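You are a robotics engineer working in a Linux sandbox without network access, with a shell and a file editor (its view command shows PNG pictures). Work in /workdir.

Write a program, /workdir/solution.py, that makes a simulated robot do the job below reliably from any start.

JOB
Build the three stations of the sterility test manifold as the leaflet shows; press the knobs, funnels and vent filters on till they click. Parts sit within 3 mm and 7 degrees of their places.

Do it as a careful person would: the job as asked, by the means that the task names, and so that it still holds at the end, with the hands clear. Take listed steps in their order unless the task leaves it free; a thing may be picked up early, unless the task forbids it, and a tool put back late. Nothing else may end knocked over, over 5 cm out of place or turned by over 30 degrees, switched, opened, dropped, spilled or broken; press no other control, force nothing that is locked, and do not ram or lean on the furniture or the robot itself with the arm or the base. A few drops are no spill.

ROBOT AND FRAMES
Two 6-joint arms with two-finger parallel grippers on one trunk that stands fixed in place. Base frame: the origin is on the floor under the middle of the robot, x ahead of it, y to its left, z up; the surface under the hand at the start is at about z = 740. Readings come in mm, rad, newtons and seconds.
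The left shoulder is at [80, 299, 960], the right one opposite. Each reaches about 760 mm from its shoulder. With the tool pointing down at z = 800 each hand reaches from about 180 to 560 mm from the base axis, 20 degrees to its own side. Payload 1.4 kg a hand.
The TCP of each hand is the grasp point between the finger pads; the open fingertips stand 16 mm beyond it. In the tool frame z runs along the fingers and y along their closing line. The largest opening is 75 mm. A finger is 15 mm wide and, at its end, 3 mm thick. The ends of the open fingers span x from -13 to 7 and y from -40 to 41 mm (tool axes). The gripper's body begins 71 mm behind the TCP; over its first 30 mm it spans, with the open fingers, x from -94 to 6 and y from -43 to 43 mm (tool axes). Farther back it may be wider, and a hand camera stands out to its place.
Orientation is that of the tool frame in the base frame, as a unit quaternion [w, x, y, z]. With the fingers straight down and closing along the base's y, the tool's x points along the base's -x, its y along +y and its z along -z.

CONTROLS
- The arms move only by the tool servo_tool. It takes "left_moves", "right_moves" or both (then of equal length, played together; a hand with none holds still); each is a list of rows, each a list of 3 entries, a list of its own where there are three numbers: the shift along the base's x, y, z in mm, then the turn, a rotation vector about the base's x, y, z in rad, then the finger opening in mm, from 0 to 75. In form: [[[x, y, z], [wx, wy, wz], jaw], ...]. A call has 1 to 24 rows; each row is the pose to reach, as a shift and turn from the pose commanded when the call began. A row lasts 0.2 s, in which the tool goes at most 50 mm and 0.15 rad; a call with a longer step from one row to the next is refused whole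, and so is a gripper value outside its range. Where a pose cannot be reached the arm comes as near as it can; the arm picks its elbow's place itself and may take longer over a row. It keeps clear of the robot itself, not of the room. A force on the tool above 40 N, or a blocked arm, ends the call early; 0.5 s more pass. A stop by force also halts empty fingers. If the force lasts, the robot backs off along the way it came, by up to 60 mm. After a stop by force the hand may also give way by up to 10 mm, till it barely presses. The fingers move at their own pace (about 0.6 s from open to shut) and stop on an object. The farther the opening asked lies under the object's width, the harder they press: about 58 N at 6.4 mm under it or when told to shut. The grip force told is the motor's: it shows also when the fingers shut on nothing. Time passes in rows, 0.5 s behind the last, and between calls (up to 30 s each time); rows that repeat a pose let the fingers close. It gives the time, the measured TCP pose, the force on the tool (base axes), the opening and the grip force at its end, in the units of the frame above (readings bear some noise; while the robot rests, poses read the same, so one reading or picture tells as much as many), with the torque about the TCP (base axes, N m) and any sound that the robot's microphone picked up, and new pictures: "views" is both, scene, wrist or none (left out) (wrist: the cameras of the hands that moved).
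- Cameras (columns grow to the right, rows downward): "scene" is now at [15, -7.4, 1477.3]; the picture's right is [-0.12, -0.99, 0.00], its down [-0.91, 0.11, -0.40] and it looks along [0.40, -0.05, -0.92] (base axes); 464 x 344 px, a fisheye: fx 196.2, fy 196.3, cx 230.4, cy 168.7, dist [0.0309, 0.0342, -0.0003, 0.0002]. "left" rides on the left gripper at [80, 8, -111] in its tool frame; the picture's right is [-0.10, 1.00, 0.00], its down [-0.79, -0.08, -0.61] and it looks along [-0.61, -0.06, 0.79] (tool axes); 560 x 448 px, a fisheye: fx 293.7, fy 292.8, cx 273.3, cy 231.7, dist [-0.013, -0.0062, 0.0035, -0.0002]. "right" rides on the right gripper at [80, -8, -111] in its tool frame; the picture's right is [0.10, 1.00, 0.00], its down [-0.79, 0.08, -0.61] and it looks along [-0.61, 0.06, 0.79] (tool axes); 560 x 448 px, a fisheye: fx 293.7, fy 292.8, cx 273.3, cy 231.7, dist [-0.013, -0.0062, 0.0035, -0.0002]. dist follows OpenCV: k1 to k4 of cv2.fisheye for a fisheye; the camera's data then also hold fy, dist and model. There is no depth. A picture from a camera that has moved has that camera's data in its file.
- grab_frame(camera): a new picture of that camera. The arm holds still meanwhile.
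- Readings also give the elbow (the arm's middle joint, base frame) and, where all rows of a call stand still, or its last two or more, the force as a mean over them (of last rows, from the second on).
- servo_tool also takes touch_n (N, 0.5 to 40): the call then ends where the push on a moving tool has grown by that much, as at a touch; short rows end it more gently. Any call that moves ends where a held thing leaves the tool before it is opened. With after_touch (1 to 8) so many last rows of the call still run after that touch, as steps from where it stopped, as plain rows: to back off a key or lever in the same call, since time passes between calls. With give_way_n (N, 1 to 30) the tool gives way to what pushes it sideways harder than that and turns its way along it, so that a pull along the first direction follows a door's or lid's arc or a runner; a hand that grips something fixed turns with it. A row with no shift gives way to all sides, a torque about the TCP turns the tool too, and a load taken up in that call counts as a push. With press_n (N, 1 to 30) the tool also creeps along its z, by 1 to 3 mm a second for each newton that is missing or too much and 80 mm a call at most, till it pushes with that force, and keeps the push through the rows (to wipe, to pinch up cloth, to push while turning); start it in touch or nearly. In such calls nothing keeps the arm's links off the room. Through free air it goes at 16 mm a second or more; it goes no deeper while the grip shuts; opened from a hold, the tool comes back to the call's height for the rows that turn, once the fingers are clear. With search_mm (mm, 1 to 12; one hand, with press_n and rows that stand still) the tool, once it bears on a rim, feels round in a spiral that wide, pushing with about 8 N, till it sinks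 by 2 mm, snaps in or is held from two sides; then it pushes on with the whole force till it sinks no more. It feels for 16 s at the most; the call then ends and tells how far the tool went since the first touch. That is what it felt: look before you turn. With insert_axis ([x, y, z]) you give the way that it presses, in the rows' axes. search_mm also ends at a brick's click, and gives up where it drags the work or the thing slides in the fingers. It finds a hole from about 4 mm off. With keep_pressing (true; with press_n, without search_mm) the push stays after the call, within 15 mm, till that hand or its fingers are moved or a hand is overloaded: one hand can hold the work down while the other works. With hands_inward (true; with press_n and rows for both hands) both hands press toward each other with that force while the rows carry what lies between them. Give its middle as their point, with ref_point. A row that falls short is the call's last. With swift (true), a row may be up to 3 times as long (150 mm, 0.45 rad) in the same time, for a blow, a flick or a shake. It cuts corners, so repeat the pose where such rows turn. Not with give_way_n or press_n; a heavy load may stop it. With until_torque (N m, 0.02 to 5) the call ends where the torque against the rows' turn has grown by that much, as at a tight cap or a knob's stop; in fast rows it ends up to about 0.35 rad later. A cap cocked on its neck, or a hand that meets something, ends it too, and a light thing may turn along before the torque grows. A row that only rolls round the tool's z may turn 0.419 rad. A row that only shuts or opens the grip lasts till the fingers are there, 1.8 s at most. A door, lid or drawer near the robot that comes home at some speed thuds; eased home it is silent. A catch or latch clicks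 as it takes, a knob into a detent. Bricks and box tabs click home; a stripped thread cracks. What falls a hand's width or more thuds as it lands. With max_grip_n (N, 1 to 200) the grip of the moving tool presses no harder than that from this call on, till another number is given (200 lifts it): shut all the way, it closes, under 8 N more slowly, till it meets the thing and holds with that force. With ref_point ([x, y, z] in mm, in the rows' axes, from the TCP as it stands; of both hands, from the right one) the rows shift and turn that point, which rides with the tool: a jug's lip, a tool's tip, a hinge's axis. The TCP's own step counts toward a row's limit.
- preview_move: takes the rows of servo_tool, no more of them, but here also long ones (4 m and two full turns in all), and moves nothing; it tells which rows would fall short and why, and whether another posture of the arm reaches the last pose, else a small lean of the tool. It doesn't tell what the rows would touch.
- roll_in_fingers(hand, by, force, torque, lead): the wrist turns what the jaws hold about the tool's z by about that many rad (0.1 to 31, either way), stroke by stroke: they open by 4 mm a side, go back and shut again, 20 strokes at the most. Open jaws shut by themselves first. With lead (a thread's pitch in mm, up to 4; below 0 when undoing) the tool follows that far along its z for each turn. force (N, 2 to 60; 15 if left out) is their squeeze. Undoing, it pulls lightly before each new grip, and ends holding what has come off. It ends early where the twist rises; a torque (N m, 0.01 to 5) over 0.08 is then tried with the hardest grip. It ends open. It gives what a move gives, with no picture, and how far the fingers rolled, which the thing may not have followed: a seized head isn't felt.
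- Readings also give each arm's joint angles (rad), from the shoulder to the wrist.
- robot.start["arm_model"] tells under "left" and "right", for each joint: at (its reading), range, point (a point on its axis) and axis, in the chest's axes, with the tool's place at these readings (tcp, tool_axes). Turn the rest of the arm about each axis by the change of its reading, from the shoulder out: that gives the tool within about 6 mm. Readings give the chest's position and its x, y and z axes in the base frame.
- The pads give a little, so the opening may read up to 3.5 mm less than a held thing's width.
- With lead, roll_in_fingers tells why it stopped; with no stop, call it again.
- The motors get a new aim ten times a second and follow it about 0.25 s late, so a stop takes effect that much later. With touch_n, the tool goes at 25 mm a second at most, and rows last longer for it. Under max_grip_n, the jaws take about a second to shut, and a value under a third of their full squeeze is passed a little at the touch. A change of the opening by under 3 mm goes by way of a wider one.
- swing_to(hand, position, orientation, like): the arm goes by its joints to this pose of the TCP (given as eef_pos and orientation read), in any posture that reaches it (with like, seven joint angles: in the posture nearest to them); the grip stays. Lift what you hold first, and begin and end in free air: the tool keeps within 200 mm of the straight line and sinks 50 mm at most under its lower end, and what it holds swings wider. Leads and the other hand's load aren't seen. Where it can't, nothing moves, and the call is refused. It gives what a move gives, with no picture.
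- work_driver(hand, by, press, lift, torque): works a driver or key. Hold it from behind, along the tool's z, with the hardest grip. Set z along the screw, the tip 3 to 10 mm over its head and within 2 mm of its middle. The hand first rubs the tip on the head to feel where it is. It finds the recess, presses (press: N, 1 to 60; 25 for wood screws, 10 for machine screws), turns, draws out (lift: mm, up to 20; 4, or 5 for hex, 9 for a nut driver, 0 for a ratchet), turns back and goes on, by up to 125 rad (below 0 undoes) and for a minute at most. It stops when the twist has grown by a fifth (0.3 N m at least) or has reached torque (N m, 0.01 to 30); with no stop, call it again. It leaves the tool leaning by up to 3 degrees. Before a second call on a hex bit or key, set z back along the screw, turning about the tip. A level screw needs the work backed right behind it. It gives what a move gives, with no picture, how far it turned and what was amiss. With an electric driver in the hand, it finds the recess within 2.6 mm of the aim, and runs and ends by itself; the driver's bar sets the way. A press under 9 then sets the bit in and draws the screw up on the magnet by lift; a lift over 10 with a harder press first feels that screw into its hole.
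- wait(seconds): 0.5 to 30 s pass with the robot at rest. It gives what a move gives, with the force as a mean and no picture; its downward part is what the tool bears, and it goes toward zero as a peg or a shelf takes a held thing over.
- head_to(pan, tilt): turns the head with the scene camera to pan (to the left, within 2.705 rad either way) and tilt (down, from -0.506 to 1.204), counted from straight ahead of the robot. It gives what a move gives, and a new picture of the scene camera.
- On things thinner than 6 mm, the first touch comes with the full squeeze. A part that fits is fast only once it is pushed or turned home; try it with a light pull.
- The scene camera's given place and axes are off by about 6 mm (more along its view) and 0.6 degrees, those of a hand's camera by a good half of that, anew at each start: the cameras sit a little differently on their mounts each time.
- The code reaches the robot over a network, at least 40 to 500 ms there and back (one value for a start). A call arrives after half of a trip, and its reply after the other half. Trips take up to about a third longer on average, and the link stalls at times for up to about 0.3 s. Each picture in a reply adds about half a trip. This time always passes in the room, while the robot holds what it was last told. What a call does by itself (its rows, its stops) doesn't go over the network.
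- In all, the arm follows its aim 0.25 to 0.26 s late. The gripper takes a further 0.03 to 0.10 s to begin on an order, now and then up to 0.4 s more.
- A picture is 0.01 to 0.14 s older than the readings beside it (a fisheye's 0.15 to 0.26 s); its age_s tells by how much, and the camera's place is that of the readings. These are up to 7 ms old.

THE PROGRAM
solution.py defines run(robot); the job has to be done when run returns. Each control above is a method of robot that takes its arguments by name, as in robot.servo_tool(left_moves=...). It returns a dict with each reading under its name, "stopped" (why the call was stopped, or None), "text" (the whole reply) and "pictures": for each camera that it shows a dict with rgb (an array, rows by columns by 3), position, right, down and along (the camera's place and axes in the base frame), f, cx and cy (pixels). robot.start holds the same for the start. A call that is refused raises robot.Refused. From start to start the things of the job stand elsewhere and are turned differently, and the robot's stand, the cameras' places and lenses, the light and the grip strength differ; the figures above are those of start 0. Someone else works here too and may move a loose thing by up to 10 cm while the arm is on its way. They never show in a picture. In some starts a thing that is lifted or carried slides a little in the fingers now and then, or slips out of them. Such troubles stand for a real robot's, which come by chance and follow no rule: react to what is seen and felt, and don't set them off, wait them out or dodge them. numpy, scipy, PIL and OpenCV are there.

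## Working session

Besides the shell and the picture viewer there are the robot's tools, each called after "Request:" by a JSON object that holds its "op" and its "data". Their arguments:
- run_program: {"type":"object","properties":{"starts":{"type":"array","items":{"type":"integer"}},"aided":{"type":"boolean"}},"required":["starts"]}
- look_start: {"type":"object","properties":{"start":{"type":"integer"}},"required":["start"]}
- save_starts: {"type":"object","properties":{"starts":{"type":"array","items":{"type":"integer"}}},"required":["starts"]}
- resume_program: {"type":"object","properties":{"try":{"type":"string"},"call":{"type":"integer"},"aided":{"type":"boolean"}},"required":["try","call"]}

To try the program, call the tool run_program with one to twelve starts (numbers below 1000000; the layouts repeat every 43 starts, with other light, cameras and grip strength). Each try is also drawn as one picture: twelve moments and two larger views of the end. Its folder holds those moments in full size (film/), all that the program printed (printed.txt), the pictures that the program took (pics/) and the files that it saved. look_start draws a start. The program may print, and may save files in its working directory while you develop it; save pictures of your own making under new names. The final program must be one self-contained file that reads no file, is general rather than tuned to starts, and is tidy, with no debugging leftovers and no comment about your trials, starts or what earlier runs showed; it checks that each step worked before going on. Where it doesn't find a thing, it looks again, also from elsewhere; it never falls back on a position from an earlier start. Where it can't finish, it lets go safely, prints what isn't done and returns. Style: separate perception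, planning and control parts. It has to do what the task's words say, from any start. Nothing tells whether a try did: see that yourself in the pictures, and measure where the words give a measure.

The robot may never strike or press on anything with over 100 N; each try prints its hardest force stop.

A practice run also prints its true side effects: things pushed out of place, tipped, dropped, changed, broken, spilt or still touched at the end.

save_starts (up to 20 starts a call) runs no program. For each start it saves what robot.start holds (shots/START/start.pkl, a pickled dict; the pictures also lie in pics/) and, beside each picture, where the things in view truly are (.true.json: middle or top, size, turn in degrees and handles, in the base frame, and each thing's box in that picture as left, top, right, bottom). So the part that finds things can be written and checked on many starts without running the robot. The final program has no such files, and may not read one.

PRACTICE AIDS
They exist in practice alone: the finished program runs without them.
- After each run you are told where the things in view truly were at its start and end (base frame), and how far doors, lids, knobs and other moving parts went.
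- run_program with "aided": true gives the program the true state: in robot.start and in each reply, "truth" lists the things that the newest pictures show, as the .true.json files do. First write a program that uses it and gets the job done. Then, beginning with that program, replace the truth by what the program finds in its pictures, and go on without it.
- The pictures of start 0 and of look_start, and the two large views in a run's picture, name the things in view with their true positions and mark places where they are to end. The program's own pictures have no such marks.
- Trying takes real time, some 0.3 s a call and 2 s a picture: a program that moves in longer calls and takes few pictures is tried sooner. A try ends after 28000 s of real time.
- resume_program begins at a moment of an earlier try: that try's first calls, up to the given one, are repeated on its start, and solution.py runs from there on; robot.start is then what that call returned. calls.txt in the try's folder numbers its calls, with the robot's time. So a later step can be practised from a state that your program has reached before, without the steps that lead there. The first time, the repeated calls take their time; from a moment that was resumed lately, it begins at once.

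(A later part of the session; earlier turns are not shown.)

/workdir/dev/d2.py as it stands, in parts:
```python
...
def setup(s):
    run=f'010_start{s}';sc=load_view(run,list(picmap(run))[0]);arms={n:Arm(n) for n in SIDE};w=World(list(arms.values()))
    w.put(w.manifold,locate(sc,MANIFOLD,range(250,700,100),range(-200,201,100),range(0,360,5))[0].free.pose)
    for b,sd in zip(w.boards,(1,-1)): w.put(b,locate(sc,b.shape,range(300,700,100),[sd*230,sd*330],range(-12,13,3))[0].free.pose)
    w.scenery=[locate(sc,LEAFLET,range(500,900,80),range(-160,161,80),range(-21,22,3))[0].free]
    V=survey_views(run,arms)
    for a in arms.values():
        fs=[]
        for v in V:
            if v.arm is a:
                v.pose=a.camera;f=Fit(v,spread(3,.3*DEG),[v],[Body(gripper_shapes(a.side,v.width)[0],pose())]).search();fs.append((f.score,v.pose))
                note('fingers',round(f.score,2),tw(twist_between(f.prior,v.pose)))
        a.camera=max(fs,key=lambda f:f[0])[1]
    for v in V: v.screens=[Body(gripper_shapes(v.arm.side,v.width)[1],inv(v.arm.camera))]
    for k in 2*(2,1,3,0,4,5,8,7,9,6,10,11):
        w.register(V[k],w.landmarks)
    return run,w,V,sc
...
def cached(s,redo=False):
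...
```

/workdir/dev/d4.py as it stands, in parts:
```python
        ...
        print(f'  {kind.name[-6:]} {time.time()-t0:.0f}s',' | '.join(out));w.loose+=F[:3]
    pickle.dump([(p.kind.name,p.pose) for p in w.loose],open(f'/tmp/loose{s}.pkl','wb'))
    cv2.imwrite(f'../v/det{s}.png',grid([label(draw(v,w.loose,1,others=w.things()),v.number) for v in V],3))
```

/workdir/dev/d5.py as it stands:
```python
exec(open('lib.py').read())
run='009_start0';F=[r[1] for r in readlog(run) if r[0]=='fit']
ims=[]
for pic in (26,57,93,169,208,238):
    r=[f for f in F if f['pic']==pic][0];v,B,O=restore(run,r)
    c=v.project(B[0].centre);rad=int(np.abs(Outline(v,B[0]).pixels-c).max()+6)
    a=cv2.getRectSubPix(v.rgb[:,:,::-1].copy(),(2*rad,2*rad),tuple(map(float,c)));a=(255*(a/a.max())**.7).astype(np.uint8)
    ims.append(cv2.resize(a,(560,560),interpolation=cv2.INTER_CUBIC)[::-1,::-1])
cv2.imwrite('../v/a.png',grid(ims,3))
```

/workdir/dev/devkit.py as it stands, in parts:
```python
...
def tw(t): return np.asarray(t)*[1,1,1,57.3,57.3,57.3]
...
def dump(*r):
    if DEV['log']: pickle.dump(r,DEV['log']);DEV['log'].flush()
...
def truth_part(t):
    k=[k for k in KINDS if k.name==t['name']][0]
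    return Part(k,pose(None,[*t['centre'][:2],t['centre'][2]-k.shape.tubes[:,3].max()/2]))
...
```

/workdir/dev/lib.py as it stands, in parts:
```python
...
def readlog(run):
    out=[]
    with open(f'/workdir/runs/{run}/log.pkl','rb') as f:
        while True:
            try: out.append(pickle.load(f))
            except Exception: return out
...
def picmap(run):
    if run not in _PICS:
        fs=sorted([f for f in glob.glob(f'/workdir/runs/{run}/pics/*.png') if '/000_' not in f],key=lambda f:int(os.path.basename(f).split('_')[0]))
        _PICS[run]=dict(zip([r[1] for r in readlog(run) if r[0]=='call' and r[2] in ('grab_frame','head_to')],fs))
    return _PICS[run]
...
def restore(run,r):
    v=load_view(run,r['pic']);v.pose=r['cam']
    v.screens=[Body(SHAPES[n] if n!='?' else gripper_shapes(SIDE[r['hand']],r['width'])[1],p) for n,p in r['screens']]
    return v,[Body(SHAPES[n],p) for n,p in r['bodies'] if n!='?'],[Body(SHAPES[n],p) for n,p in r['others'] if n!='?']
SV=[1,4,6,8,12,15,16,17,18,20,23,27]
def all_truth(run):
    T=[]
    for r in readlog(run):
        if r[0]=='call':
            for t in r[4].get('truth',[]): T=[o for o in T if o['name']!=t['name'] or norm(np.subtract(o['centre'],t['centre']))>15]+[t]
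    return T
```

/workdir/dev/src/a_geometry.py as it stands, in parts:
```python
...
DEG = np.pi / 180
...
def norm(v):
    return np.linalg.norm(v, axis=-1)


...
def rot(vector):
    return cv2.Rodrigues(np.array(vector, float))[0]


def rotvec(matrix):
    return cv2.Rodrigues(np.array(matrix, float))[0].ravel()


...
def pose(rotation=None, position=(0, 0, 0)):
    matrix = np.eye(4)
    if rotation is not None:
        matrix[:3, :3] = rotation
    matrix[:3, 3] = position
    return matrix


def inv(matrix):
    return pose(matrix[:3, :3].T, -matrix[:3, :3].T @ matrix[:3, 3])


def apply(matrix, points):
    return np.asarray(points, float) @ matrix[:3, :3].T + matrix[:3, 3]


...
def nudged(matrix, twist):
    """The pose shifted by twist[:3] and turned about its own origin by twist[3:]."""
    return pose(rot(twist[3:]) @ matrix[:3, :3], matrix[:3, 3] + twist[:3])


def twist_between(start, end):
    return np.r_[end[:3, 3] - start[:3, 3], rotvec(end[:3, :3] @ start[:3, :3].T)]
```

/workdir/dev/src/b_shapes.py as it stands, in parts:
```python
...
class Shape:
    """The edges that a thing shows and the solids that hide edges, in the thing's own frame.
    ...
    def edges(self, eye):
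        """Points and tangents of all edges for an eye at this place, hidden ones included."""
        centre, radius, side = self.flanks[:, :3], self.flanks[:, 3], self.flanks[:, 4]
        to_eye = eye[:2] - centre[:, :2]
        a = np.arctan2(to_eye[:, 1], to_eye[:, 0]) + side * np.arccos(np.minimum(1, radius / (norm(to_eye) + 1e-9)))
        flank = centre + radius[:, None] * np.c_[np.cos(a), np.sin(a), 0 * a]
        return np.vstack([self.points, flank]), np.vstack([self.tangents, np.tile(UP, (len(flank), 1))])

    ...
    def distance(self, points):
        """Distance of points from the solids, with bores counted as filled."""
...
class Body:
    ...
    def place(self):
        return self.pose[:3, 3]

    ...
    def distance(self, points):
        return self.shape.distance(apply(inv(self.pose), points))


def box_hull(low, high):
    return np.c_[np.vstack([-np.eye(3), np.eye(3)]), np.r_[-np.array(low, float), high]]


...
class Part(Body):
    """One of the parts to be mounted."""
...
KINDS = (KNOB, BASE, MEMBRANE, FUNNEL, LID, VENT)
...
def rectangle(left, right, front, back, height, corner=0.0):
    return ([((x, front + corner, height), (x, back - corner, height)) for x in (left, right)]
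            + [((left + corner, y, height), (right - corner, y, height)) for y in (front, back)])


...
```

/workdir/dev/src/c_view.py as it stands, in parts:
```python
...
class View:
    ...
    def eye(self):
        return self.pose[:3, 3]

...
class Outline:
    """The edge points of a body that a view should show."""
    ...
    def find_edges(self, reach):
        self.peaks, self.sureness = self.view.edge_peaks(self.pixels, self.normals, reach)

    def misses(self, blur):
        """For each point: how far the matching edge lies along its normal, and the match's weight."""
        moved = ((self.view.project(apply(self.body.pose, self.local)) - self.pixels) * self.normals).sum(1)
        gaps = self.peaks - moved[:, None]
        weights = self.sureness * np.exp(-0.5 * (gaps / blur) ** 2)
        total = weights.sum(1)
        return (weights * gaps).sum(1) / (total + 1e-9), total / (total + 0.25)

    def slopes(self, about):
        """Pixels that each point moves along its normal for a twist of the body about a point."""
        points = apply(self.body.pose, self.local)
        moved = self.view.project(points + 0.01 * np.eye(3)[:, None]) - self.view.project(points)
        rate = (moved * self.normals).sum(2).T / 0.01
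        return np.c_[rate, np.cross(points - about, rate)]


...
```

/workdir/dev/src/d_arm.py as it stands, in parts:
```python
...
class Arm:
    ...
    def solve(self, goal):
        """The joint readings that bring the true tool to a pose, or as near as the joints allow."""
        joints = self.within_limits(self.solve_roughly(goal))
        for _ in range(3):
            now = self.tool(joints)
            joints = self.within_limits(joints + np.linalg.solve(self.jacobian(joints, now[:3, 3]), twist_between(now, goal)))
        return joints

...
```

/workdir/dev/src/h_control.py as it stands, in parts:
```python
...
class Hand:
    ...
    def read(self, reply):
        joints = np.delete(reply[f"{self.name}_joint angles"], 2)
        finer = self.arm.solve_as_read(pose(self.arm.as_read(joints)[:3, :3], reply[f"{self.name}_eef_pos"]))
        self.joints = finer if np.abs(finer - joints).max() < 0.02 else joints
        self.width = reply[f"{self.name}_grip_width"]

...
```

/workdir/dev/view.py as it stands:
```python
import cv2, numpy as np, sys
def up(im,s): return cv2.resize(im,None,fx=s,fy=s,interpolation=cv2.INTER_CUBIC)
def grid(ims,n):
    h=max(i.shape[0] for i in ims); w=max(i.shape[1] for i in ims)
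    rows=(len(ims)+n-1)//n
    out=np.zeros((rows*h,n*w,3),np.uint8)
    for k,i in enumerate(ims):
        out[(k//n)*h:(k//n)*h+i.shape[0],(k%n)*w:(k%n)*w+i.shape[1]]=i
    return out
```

View /workdir/v/a.png

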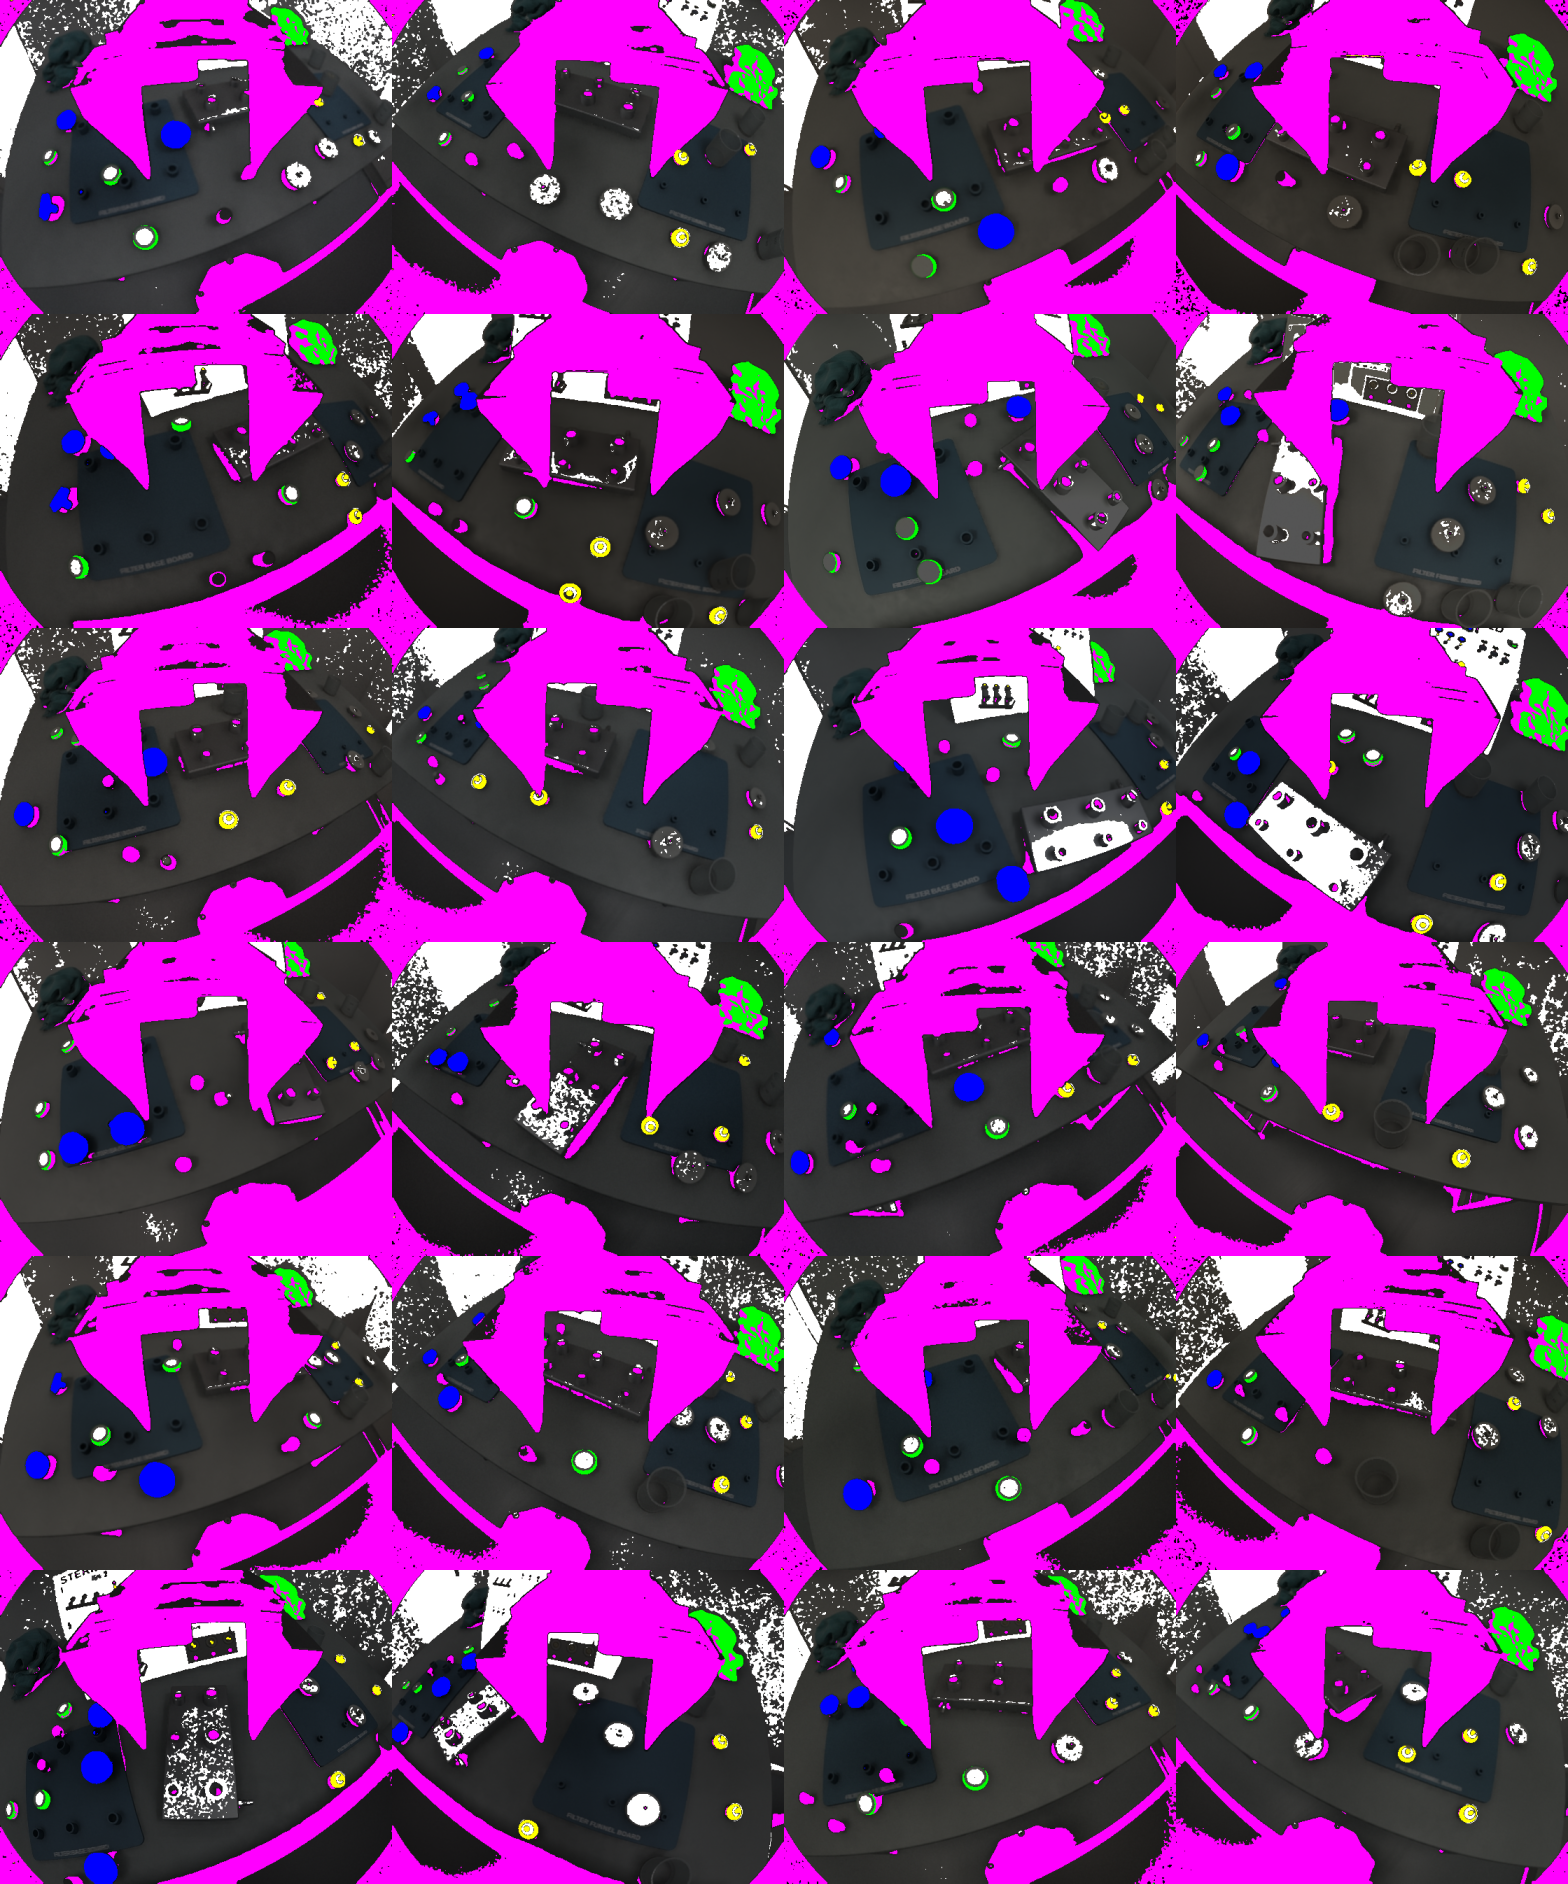

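```bash
cd /workdir/dev; rm -f ../v/a.png; sed -i 's/v.project(B\[0\].centre)/Outline(v,B[0]).pixels.mean(0)/' d5.py; python3 d5.py
cat > gba.py <<'E'
__name__='x';exec(open('d2.py').read())
def mk_man(p):
    pitch,y1,t1,r1,b1,c1,y2,t2,r2,b2,hl,fr,bk,h1,h2,ch=p
    rings,tubes=[],[]
    for x in (-pitch,0,pitch):
        for y,top,radius,bore,chamfer in ((y1,t1,r1,b1,c1),(y2,t2,r2,b2,.3)):
            rings += [(x, y, top, radius), (x, y, h2, radius), (x, y, top, bore + chamfer), (x, y, top - chamfer, bore)];tubes.append((x, y, h2, top, radius, bore + chamfer))
    lines=rectangle(-hl,hl,fr,bk,0)+rectangle(-hl,hl,fr,bk,h1)+rectangle(-hl+ch,hl-ch,fr+ch,bk-ch,h2)
    return Shape(rings,tubes,lines,[box_hull((-hl,fr,0),(hl,bk,h1)),box_hull((-hl+ch,fr+ch,0),(hl-ch,bk-ch,h2)),box_hull((98, 43, 8), (112, 69, 20))],2.5)
def mk_board(p):
    a,b,pitch=p[:3];rings,tubes=[],[]
    for (x,top,radius,bore),y in itertools.product(np.reshape(p[3:],(-1,4)),(-pitch,0,pitch)):
        rings += [(x, y, top, radius), (x, y, top, bore), (x, y, 6, radius)];tubes.append((x, y, 6, top, radius, bore))
    return Shape(rings,tubes,rectangle(-a,a,-b,b,6,12)+rectangle(-a,a,-b,b,0,12),[box_hull((-a,-b,0),(a,b,6))],3.5)
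def mk_leaf(p):
    w,l,a,z=p;R=rot([0,a,0]);c=np.array([(0,-w,0),(0,w,0),(0,w,l),(0,-w,l)])@R.T+[0,0,z]
    return Shape(lines=list(zip(c,np.roll(c,1,0))),spacing=5)
M={'manifold':(mk_man,[85.7,10.7,52,15,8.2,1.6,-47.7,45.1,11.56,5.94,125,-65.5,43,26.6,28,1.4],[1,.001,1,1,1,1,1,1,1,1,1,1,1,1,1,1]),
 'left board':(mk_board,[125,119.5,85,-75,22,9.7,6.6,85.7,27,11.7,8.1],2),'right board':(mk_board,[125,119.5,85,-75.5,15,6,3],2),'leaflet':(mk_leaf,[211.5,305,.45,0],[4,5,.05,4])}
names=list(M);X={n:np.array(M[n][1],float)+np.random.default_rng(1).uniform(.002,.009,len(M[n][1]))*(n!='leaflet' or np.array([1,1,0,1])) for n in names}
ofs=dict(zip(names,np.cumsum([0]+[len(X[n]) for n in names])));N=sum(map(len,X.values()))
S=[]
for s in SV:
    run,w,V=cached(s);T=all_truth(run);B=[]
    for n,b in zip(names,w.landmarks+w.scenery): b.name=n;b.pose[2,3]=740;b.p0=b.pose.copy();b.sig=[20,20,.001,1e-5,1e-5,.1];B.append(b)
    for n,p in pickle.load(open(f'/tmp/loose{s}.pkl','rb')):
        b=Part([k for k in KINDS if k.name==n][0],p);b.name=n;t=[t for t in T if t['name']==n and norm(t['centre']-b.centre)<25];b.sig=None
        if t and t[0]['tilt']==0:
            q=truth_part(t[0]);q.pose[2,3]=740 if q.place[2]<743 else 746;b.p0=q.pose.copy();b.pose=q.pose.copy();b.pose[:2,3]=(p[:3,3]+p[:3,2]*b.kind.middle)[:2];b.sig=[.15,.15,.001,1e-5,1e-5,1e-5]
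        B.append(b)
    for v in V: v.p0=v.pose.copy();v.sig=[10,10,10,.03,.03,.03]
    S.append((s,V,B))
for it,blur in enumerate((4,3,2,2,1.5,1,1,.8,.8,.7,.7,.7)):
    sh={n:M[n][0](X[n]) for n in names};dsh={n:[M[n][0](X[n]+1e-4*e) for e in np.eye(len(X[n]))] for n in names}
    xs=np.concatenate([np.broadcast_to(M[n][2],len(X[n])) for n in names]).astype(float);HH=np.diag(1/xs**2);gg=np.concatenate([M[n][1]-X[n] for n in names])/xs**2;back=[];sc={}
    for s,V,B in S:
        F=V+[b for b in B if b.sig];H=np.zeros((N+6*len(F),)*2);g=np.zeros(len(H))
        for b in B: b.shape=sh.get(b.name,b.shape)
        for i,v in enumerate(V):
            for j,b in enumerate(F):
                if j<len(V) or norm(b.place-v.eye)>(420 if b.name!='leaflet' else 600): continue
                o=Outline(v,b,[c for c in B if c.distance(b.place)<200])
                if len(o)<10: continue
                bl=blur*(2 if b.name=='leaflet' else 1);o.find_edges(max(3,2.5*bl));m,w=o.misses(bl);Jb=o.slopes(b.place);A=np.c_[-o.slopes(v.eye),Jb];ix=np.r_[N+6*i:N+6*i+6,N+6*j:N+6*j+6]
                if b.name in sh:
                    rate=Jb[:,:3]@b.pose[:3,:3];eye=apply(inv(b.pose),v.eye)
                    A=np.c_[A,np.array([((d.edges(eye)[0][o.index]-o.local)*rate).sum(1)/1e-4 for d in dsh[b.name]]).T];ix=np.r_[ix,ofs[b.name]+np.arange(len(X[b.name]))]
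                w=w/bl**2/4;H[np.ix_(ix,ix)]+=A.T@(A*w[:,None]);g[ix]+=A.T@(w*m);sc.setdefault(b.name,[]).append(w.mean()*4*bl**2)
        for j,f in enumerate(F):
            k=N+6*j+np.arange(6);sg=np.array(f.sig,float);H[k,k]+=1/sg**2;g[k]+=twist_between(f.pose,f.p0)/sg**2
        K=np.linalg.solve(H[N:,N:],np.c_[H[N:,:N],g[N:]]);HH+=H[:N,:N]-H[:N,N:]@K[:,:N];gg+=g[:N]-H[:N,N:]@K[:,N];back.append((F,K))
    d=np.linalg.solve(HH,gg)
    for n in names: X[n]+=d[ofs[n]:ofs[n]+len(X[n])]
    for F,K in back:
        for f,t in zip(F,(K[:,N]-K[:,:N]@d).reshape(-1,6)): f.pose=nudged(f.pose,t)
    print(blur,{k:round(float(np.mean(x)),3) for k,x in sc.items()},flush=True)
for n in names: print(n,np.round(X[n],3).tolist())
print('part residuals',np.std([b.place[:2]-b.p0[:2,3] for s,V,B in S for b in B[4:] if b.sig],0))
for s,V,B in S: print(s,[(b.place[:2],round(float(rotvec(b.pose[:3,:3])[2]/DEG),1)) for b in B[:4]])
pickle.dump({s:([v.pose for v in V],[(b.name,b.pose,bool(b.sig)) for b in B]) for s,V,B in S},open('gba.pkl','wb'))
E
time python3 gba.py
```

```text
4 {'membrane disc': 0.816, 'left board': 0.793, 'filter base': 0.848, 'funnel lid': 0.808, 'valve knob': 0.798, 'manifold': 0.79, 'leaflet': 0.861, 'vent filter': 0.819, 'filter funnel': 0.811, 'right board': 0.794}
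3 {'membrane disc': 0.796, 'left board': 0.773, 'filter base': 0.822, 'funnel lid': 0.788, 'valve knob': 0.785, 'manifold': 0.773, 'leaflet': 0.866, 'vent filter': 0.79, 'filter funnel': 0.792, 'right board': 0.77}
2 {'membrane disc': 0.754, 'left board': 0.74, 'filter base': 0.771, 'funnel lid': 0.744, 'valve knob': 0.759, 'manifold': 0.734, 'leaflet': 0.844, 'vent filter': 0.737, 'filter funnel': 0.754, 'right board': 0.728}
2 {'left board': 0.74, 'filter base': 0.77, 'membrane disc': 0.755, 'funnel lid': 0.745, 'valve knob': 0.761, 'manifold': 0.733, 'leaflet': 0.846, 'vent filter': 0.738, 'filter funnel': 0.755, 'right board': 0.732}
1.5 {'membrane disc': 0.71, 'left board': 0.71, 'filter base': 0.724, 'funnel lid': 0.703, 'valve knob': 0.734, 'manifold': 0.693, 'leaflet': 0.82, 'vent filter': 0.694, 'filter funnel': 0.72, 'right board': 0.709}
1 {'left board': 0.647, 'filter base': 0.642, 'membrane disc': 0.619, 'funnel lid': 0.646, 'valve knob': 0.686, 'manifold': 0.644, 'leaflet': 0.773, 'vent filter': 0.623, 'filter funnel': 0.666, 'right board': 0.677}
1 {'membrane disc': 0.618, 'left board': 0.655, 'filter base': 0.644, 'funnel lid': 0.647, 'valve knob': 0.687, 'manifold': 0.651, 'leaflet': 0.781, 'vent filter': 0.624, 'filter funnel': 0.667, 'right board': 0.679}
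0.8 {'membrane disc': 0.551, 'left board': 0.619, 'filter base': 0.596, 'funnel lid': 0.623, 'valve knob': 0.658, 'manifold': 0.632, 'leaflet': 0.762, 'vent filter': 0.589, 'filter funnel': 0.639, 'right board': 0.655}
0.8 {'left board': 0.626, 'filter base': 0.598, 'membrane disc': 0.55, 'funnel lid': 0.623, 'valve knob': 0.659, 'manifold': 0.605, 'leaflet': 0.765, 'vent filter': 0.588, 'filter funnel': 0.64, 'right board': 0.657}
0.7 {'membrane disc': 0.504, 'left board': 0.612, 'filter base': 0.571, 'funnel lid': 0.61, 'valve knob': 0.641, 'manifold': 0.607, 'leaflet': 0.757, 'vent filter': 0.567, 'filter funnel': 0.622, 'right board': 0.639}
0.7 {'membrane disc': 0.504, 'left board': 0.62, 'filter base': 0.571, 'funnel lid': 0.61, 'valve knob': 0.641, 'manifold': 0.61, 'leaflet': 0.758, 'vent filter': 0.566, 'filter funnel': 0.622, 'right board': 0.639}
0.7 {'left board': 0.626, 'filter base': 0.571, 'membrane disc': 0.505, 'funnel lid': 0.61, 'valve knob': 0.641, 'manifold': 0.595, 'leaflet': 0.761, 'vent filter': 0.567, 'filter funnel': 0.622, 'right board': 0.639}
manifold [85.033, 10.7, 51.442, 14.727, 8.428, 0.29, -47.268, 45.645, 11.252, 6.12, 123.371, -64.582, 41.858, 26.6, 27.404, -0.327]
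left board [125.081, 120.124, 85.055, -74.806, 21.512, 9.804, 6.4, 85.351, 26.333, 11.819, 8.388]
right board [125.251, 120.223, 85.329, -74.958, 11.645, 5.522, 4.474]
leaflet [210.28, 300.43, 0.52, 4.961]
part residuals [0.09 0.09]
1 [(array([507.6 , -49.96]), 89.8), (array([465.55, 233.57]), -2.3), (array([ 460.1 , -329.99]), 0.0), (array([675.98, -54.97]), -4.1)]
4 [(array([399.93, -40.44]), -93.6), (array([410.03, 230.1 ]), -0.1), (array([ 409.99, -330.03]), 0.1), (array([631.49, -11.57]), -7.1)]
6 [(array([416.51, -56.5 ]), -81.6), (array([359.68, 230.17]), -0.0), (array([ 360.16, -330.07]), -0.1), (array([569.73, -29.08]), 8.7)]
8 [(array([305.34,  10.06]), 18.1), (array([359.84, 280.21]), -0.0), (array([ 359.9 , -280.05]), 0.1), (array([553.43,   7.65]), -1.6)]
12 [(array([479.51,  -0.27]), -89.9), (array([459.85, 279.99]), 0.0), (array([ 460.33, -280.12]), 0.0), (array([661.63,   7.39]), 0.1)]
15 [(array([259.25, -41.05]), -100.8), (array([359.82, 230.25]), 0.0), (array([ 359.98, -329.99]), 0.0), (array([571.97, -94.87]), -4.9)]
16 [(array([405.67, -51.11]), -12.9), (array([459.92, 280.01]), -0.0), (array([ 460.01, -280.02]), -0.0), (array([632.52, -40.99]), -3.0)]
17 [(array([546.02,  56.35]), -90.0), (array([509.88, 329.79]), -0.1), (array([ 509.85, -230.05]), 0.0), (array([728.42,  37.36]), -6.4)]
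18 [(array([492.35, -56.43]), -94.2), (array([459.91, 230.1 ]), -0.0), (array([ 460.09, -329.99]), 0.0), (array([679.  ,  12.06]), -7.2)]
20 [(array([478.63, -96.56]), -84.6), (array([409.74, 180.18]), 0.0), (array([ 410.13, -379.7 ]), -0.0), (array([631.66, -82.5 ]), 2.2)]
23 [(array([355.58, 114.95]), 159.7), (array([359.76, 379.8 ]), 0.1), (array([ 359.69, -179.92]), 0.1), (array([556.36, 106.67]), -1.7)]
27 [(array([477.42,  53.64]), 65.6), (array([459.91, 330.  ]), -0.0), (array([ 460.24, -230.08]), -0.0), (array([673.44,  49.19]), -2.8)]
real	0m32.986s
user	0m32.621s
sys	0m0.356s
```

View /workdir/v/a.png

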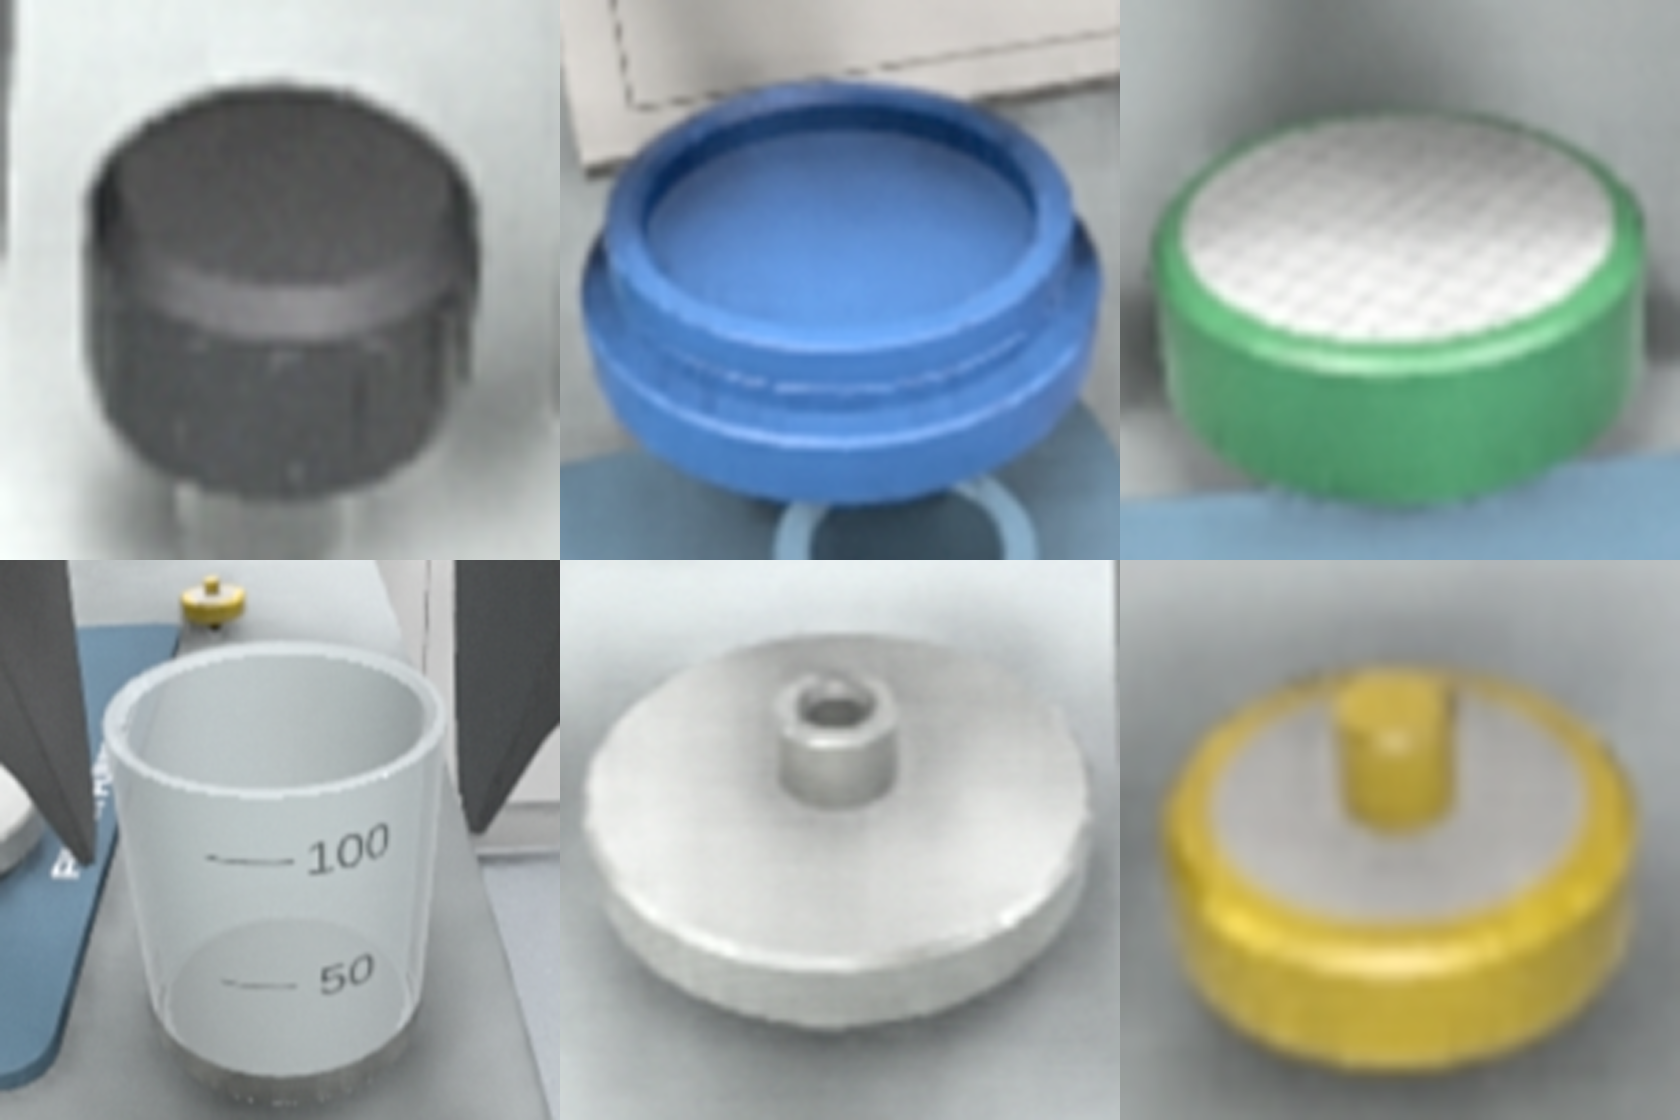

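```bash
cd /workdir/dev; rm -f ../v/a.png; cat > d6.py <<'E'
exec(open('lib.py').read())
run='009_start0'
ims=[]
for pic in (51,88):
    a=cv2.imread(picmap(run)[pic])[::-1,::-1];ims.append(up(a[90:448,:],3))
cv2.imwrite('../v/a.png',grid(ims,1))
E
python3 d6.py
```

```text
(no output)
```

View /workdir/v/a.png

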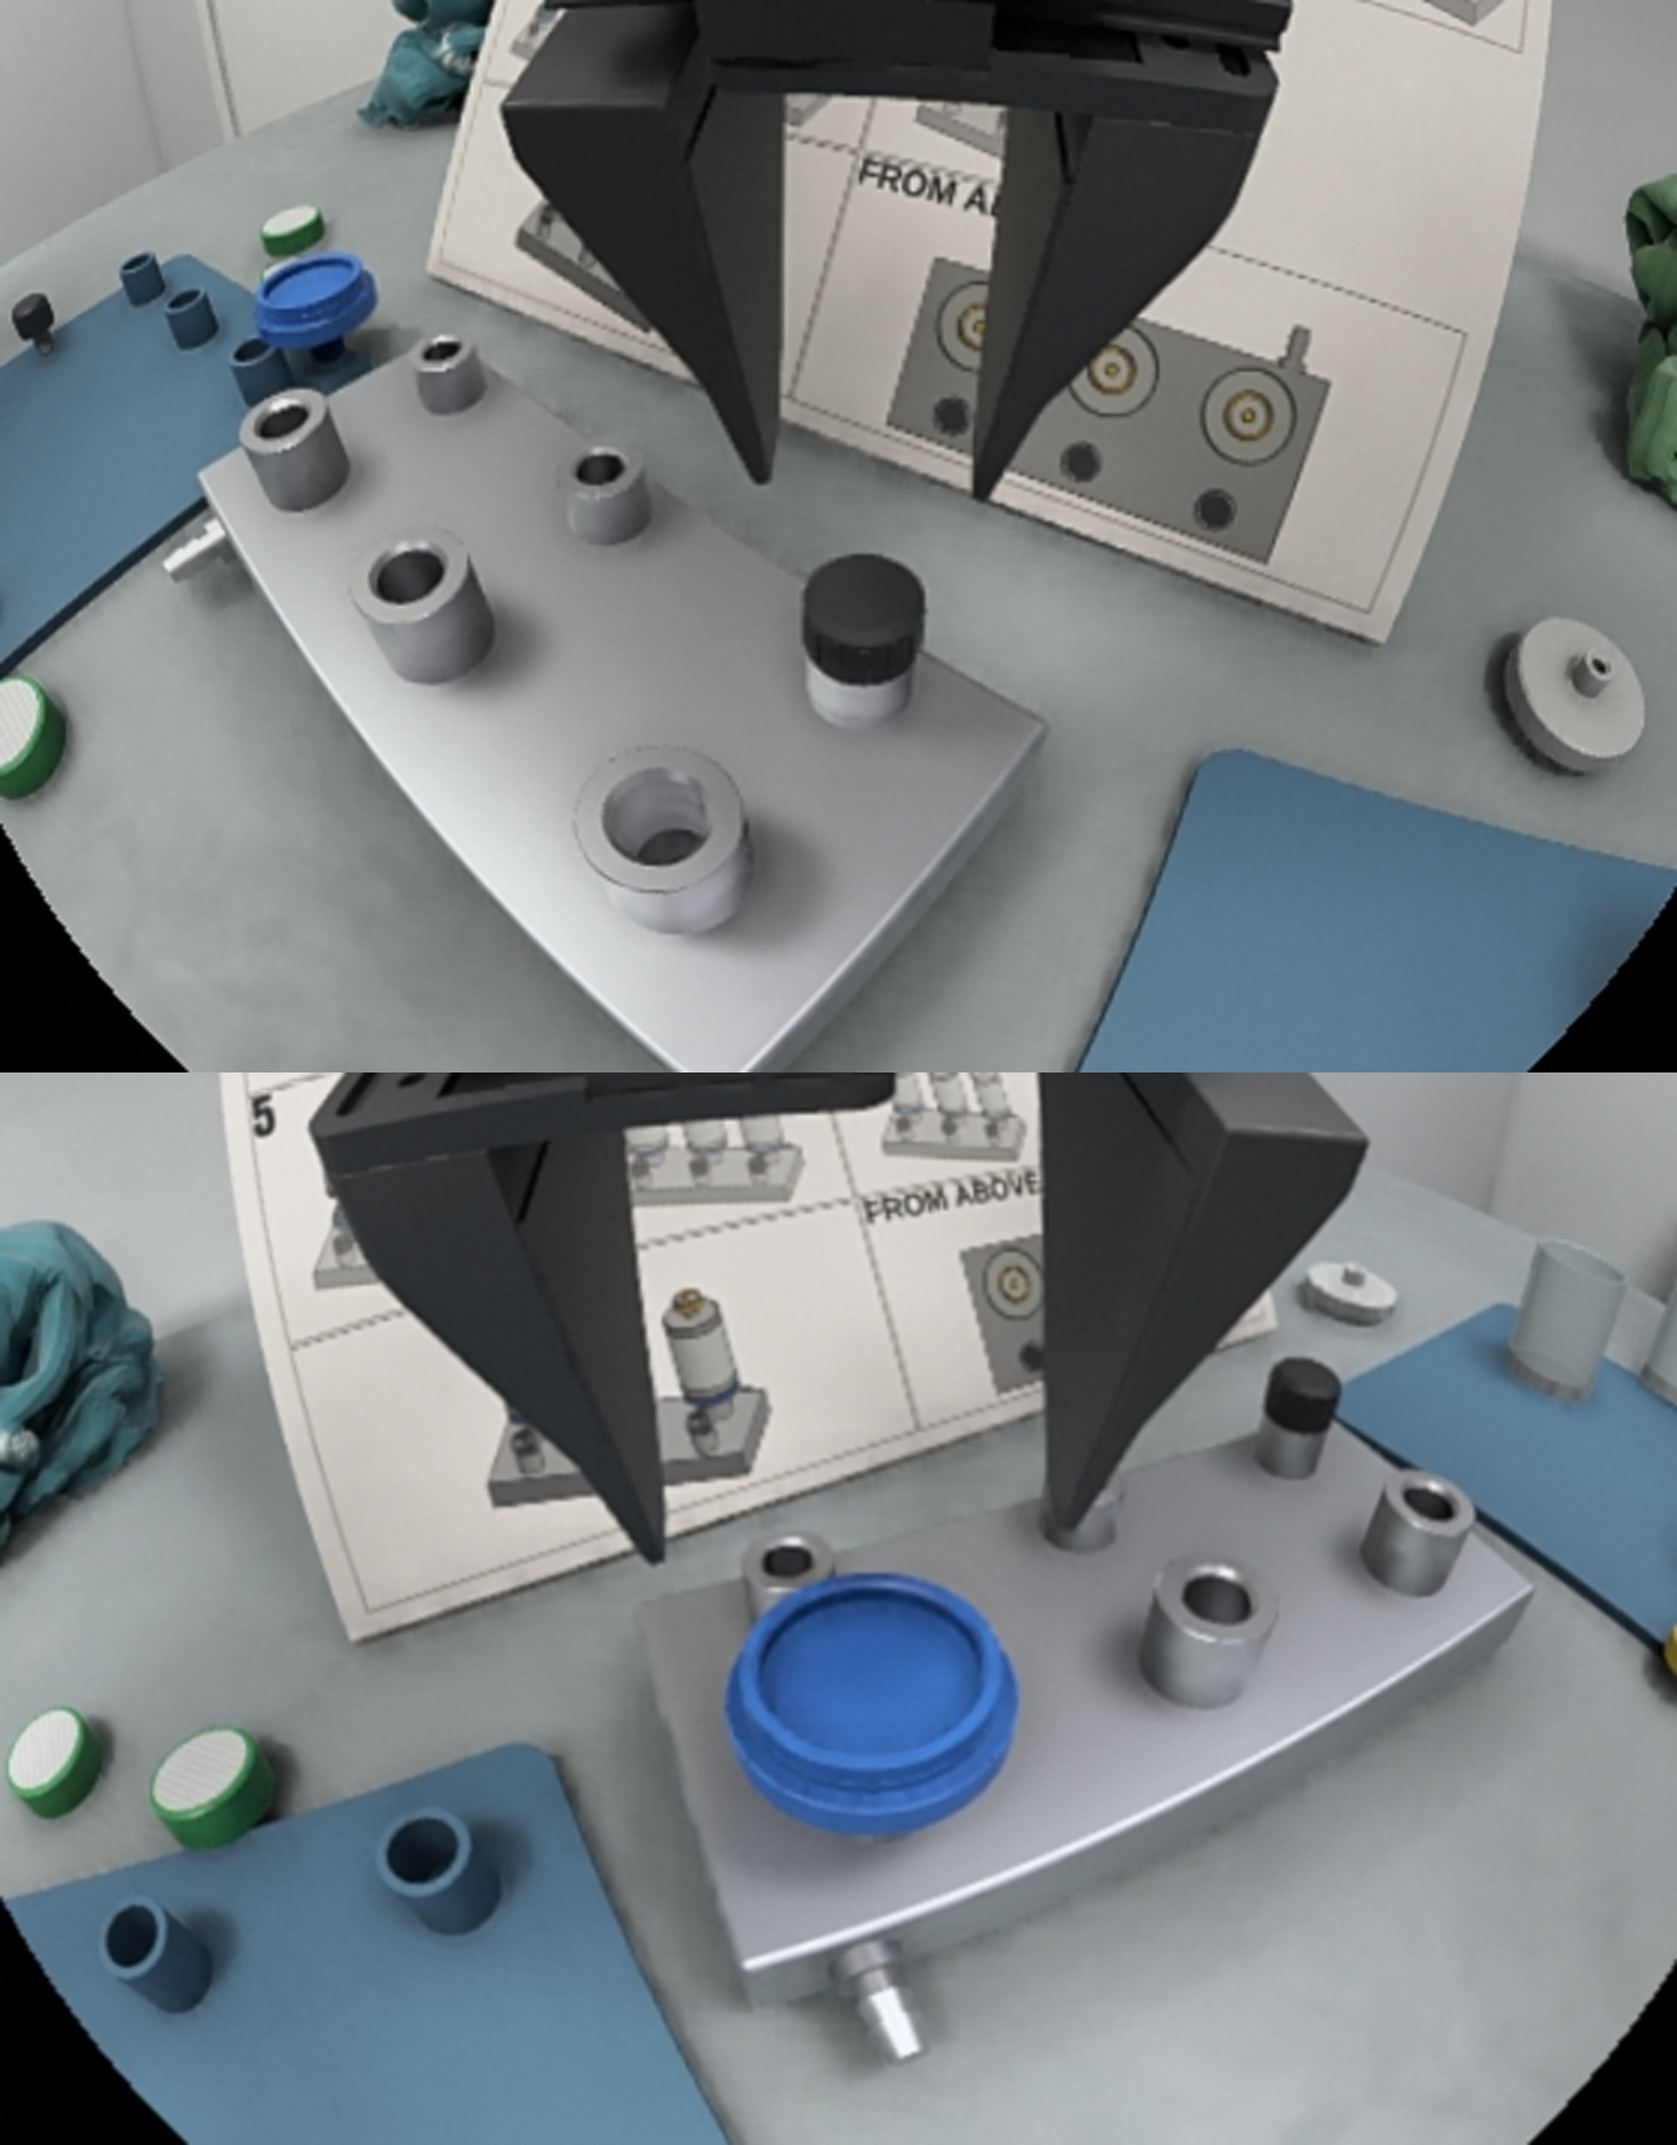

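```bash
cd /workdir/dev; python3 - <<'E'
s=open('gba.py').read()
i=s.index('def mk_man');j=s.index('def mk_board')
s=s[:i]+'''def mk_man(p):
    pitch,y1,t1,r1,b1,y2,t2,r2,b2,hl,fr,bk,h1,h2,ch=p
    rings,tubes=[],[]
    for x in (-pitch,0,pitch):
        for y,top,radius,bore in ((y1,t1,r1,b1),(y2,t2,r2,b2)):
            rings += [(x, y, top, radius), (x, y, h2, radius), (x, y, top, bore)];tubes.append((x, y, h2, top, radius, bore))
    lines=rectangle(-hl-ch,hl+ch,fr-ch,bk+ch,0)+rectangle(-hl,hl,fr,bk,h1)
    return Shape(rings,tubes,lines,[box_hull((-hl,fr,0),(hl,bk,h1)),box_hull((-hl-ch,fr-ch,0),(hl+ch,bk+ch,h1-8)),box_hull((98, 43, 8), (112, 69, 20))],2.5)
'''+s[j:]
s=s.replace("[85.7,10.7,52,15,8.2,1.6,-47.7,45.1,11.56,5.94,125,-65.5,43,26.6,28,1.4],[1,.001,1,1,1,1,1,1,1,1,1,1,1,1,1,1]","[85,10.7,52,14.8,8.8,-47.3,45.5,11.4,6.1,124,-64.8,42.2,27.5,28,1],[1,.001,1,1,1,1,1,1,1,1,1,1,1,1,1]")
s=s.replace("[211.5,305,.45,0]","[210,300,.52,5]").replace("-75.5,15,6,3],2","-75,15,6,3],[2,2,2,2,.01,2,.01]")
s=s.replace("for it,blur in","""run='009_start0';F=[r[1] for r in readlog(run) if r[0]=='fit' and r[1]['who']=='register']
for r in F:
    if r['pic'] in (7,9,11,17,19,21,31,38,48,51,62,69,85,88,102,107,164,178,200,203,217,233,244,266):
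        v,B,O=restore(run,r);m=B[0];m.name='manifold';m.p0=m.pose.copy();m.sig=[.001]*3+[1e-5]*3;v.p0=v.pose.copy();v.sig=[10,10,10,.03,.03,.03]
        for b in B[1:]+O: b.name='x';b.sig=None
        S.append((-r['pic'],[v],B+O))
for it,blur in""")
s=s.replace("for s,V,B in S: print(s,","for s,V,B in S[:0]: print(s,")+"\nprint(np.array([tw(twist_between(V[0].p0,V[0].pose)) for s,V,B in S if s<0]).mean(0))"
open('gba.py','w').write(s)
E
python3 gba.py | tail -8
```

```text
0.7 {'left board': 0.62, 'filter base': 0.572, 'membrane disc': 0.506, 'funnel lid': 0.61, 'valve knob': 0.641, 'manifold': 0.59, 'leaflet': 0.764, 'vent filter': 0.567, 'filter funnel': 0.622, 'right board': 0.662}
0.7 {'membrane disc': 0.503, 'left board': 0.627, 'filter base': 0.571, 'funnel lid': 0.61, 'valve knob': 0.641, 'manifold': 0.591, 'leaflet': 0.764, 'vent filter': 0.567, 'filter funnel': 0.622, 'right board': 0.668}
manifold [84.96, 10.7, 51.602, 14.893, 8.414, -47.193, 45.602, 11.404, 6.17, 123.634, -64.861, 42.291, 27.097, 28.568, -0.073]
left board [125.093, 120.133, 85.063, -74.82, 21.481, 9.805, 6.404, 85.356, 26.333, 11.82, 8.388]
right board [125.276, 120.243, 85.096, -74.951, 15.002, 6.163, 2.991]
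leaflet [210.375, 300.617, 0.522, 5.139]
part residuals [0.09 0.09]
[ 1.69 -0.45 -0.82 -0.02  0.04 -0.08]
```

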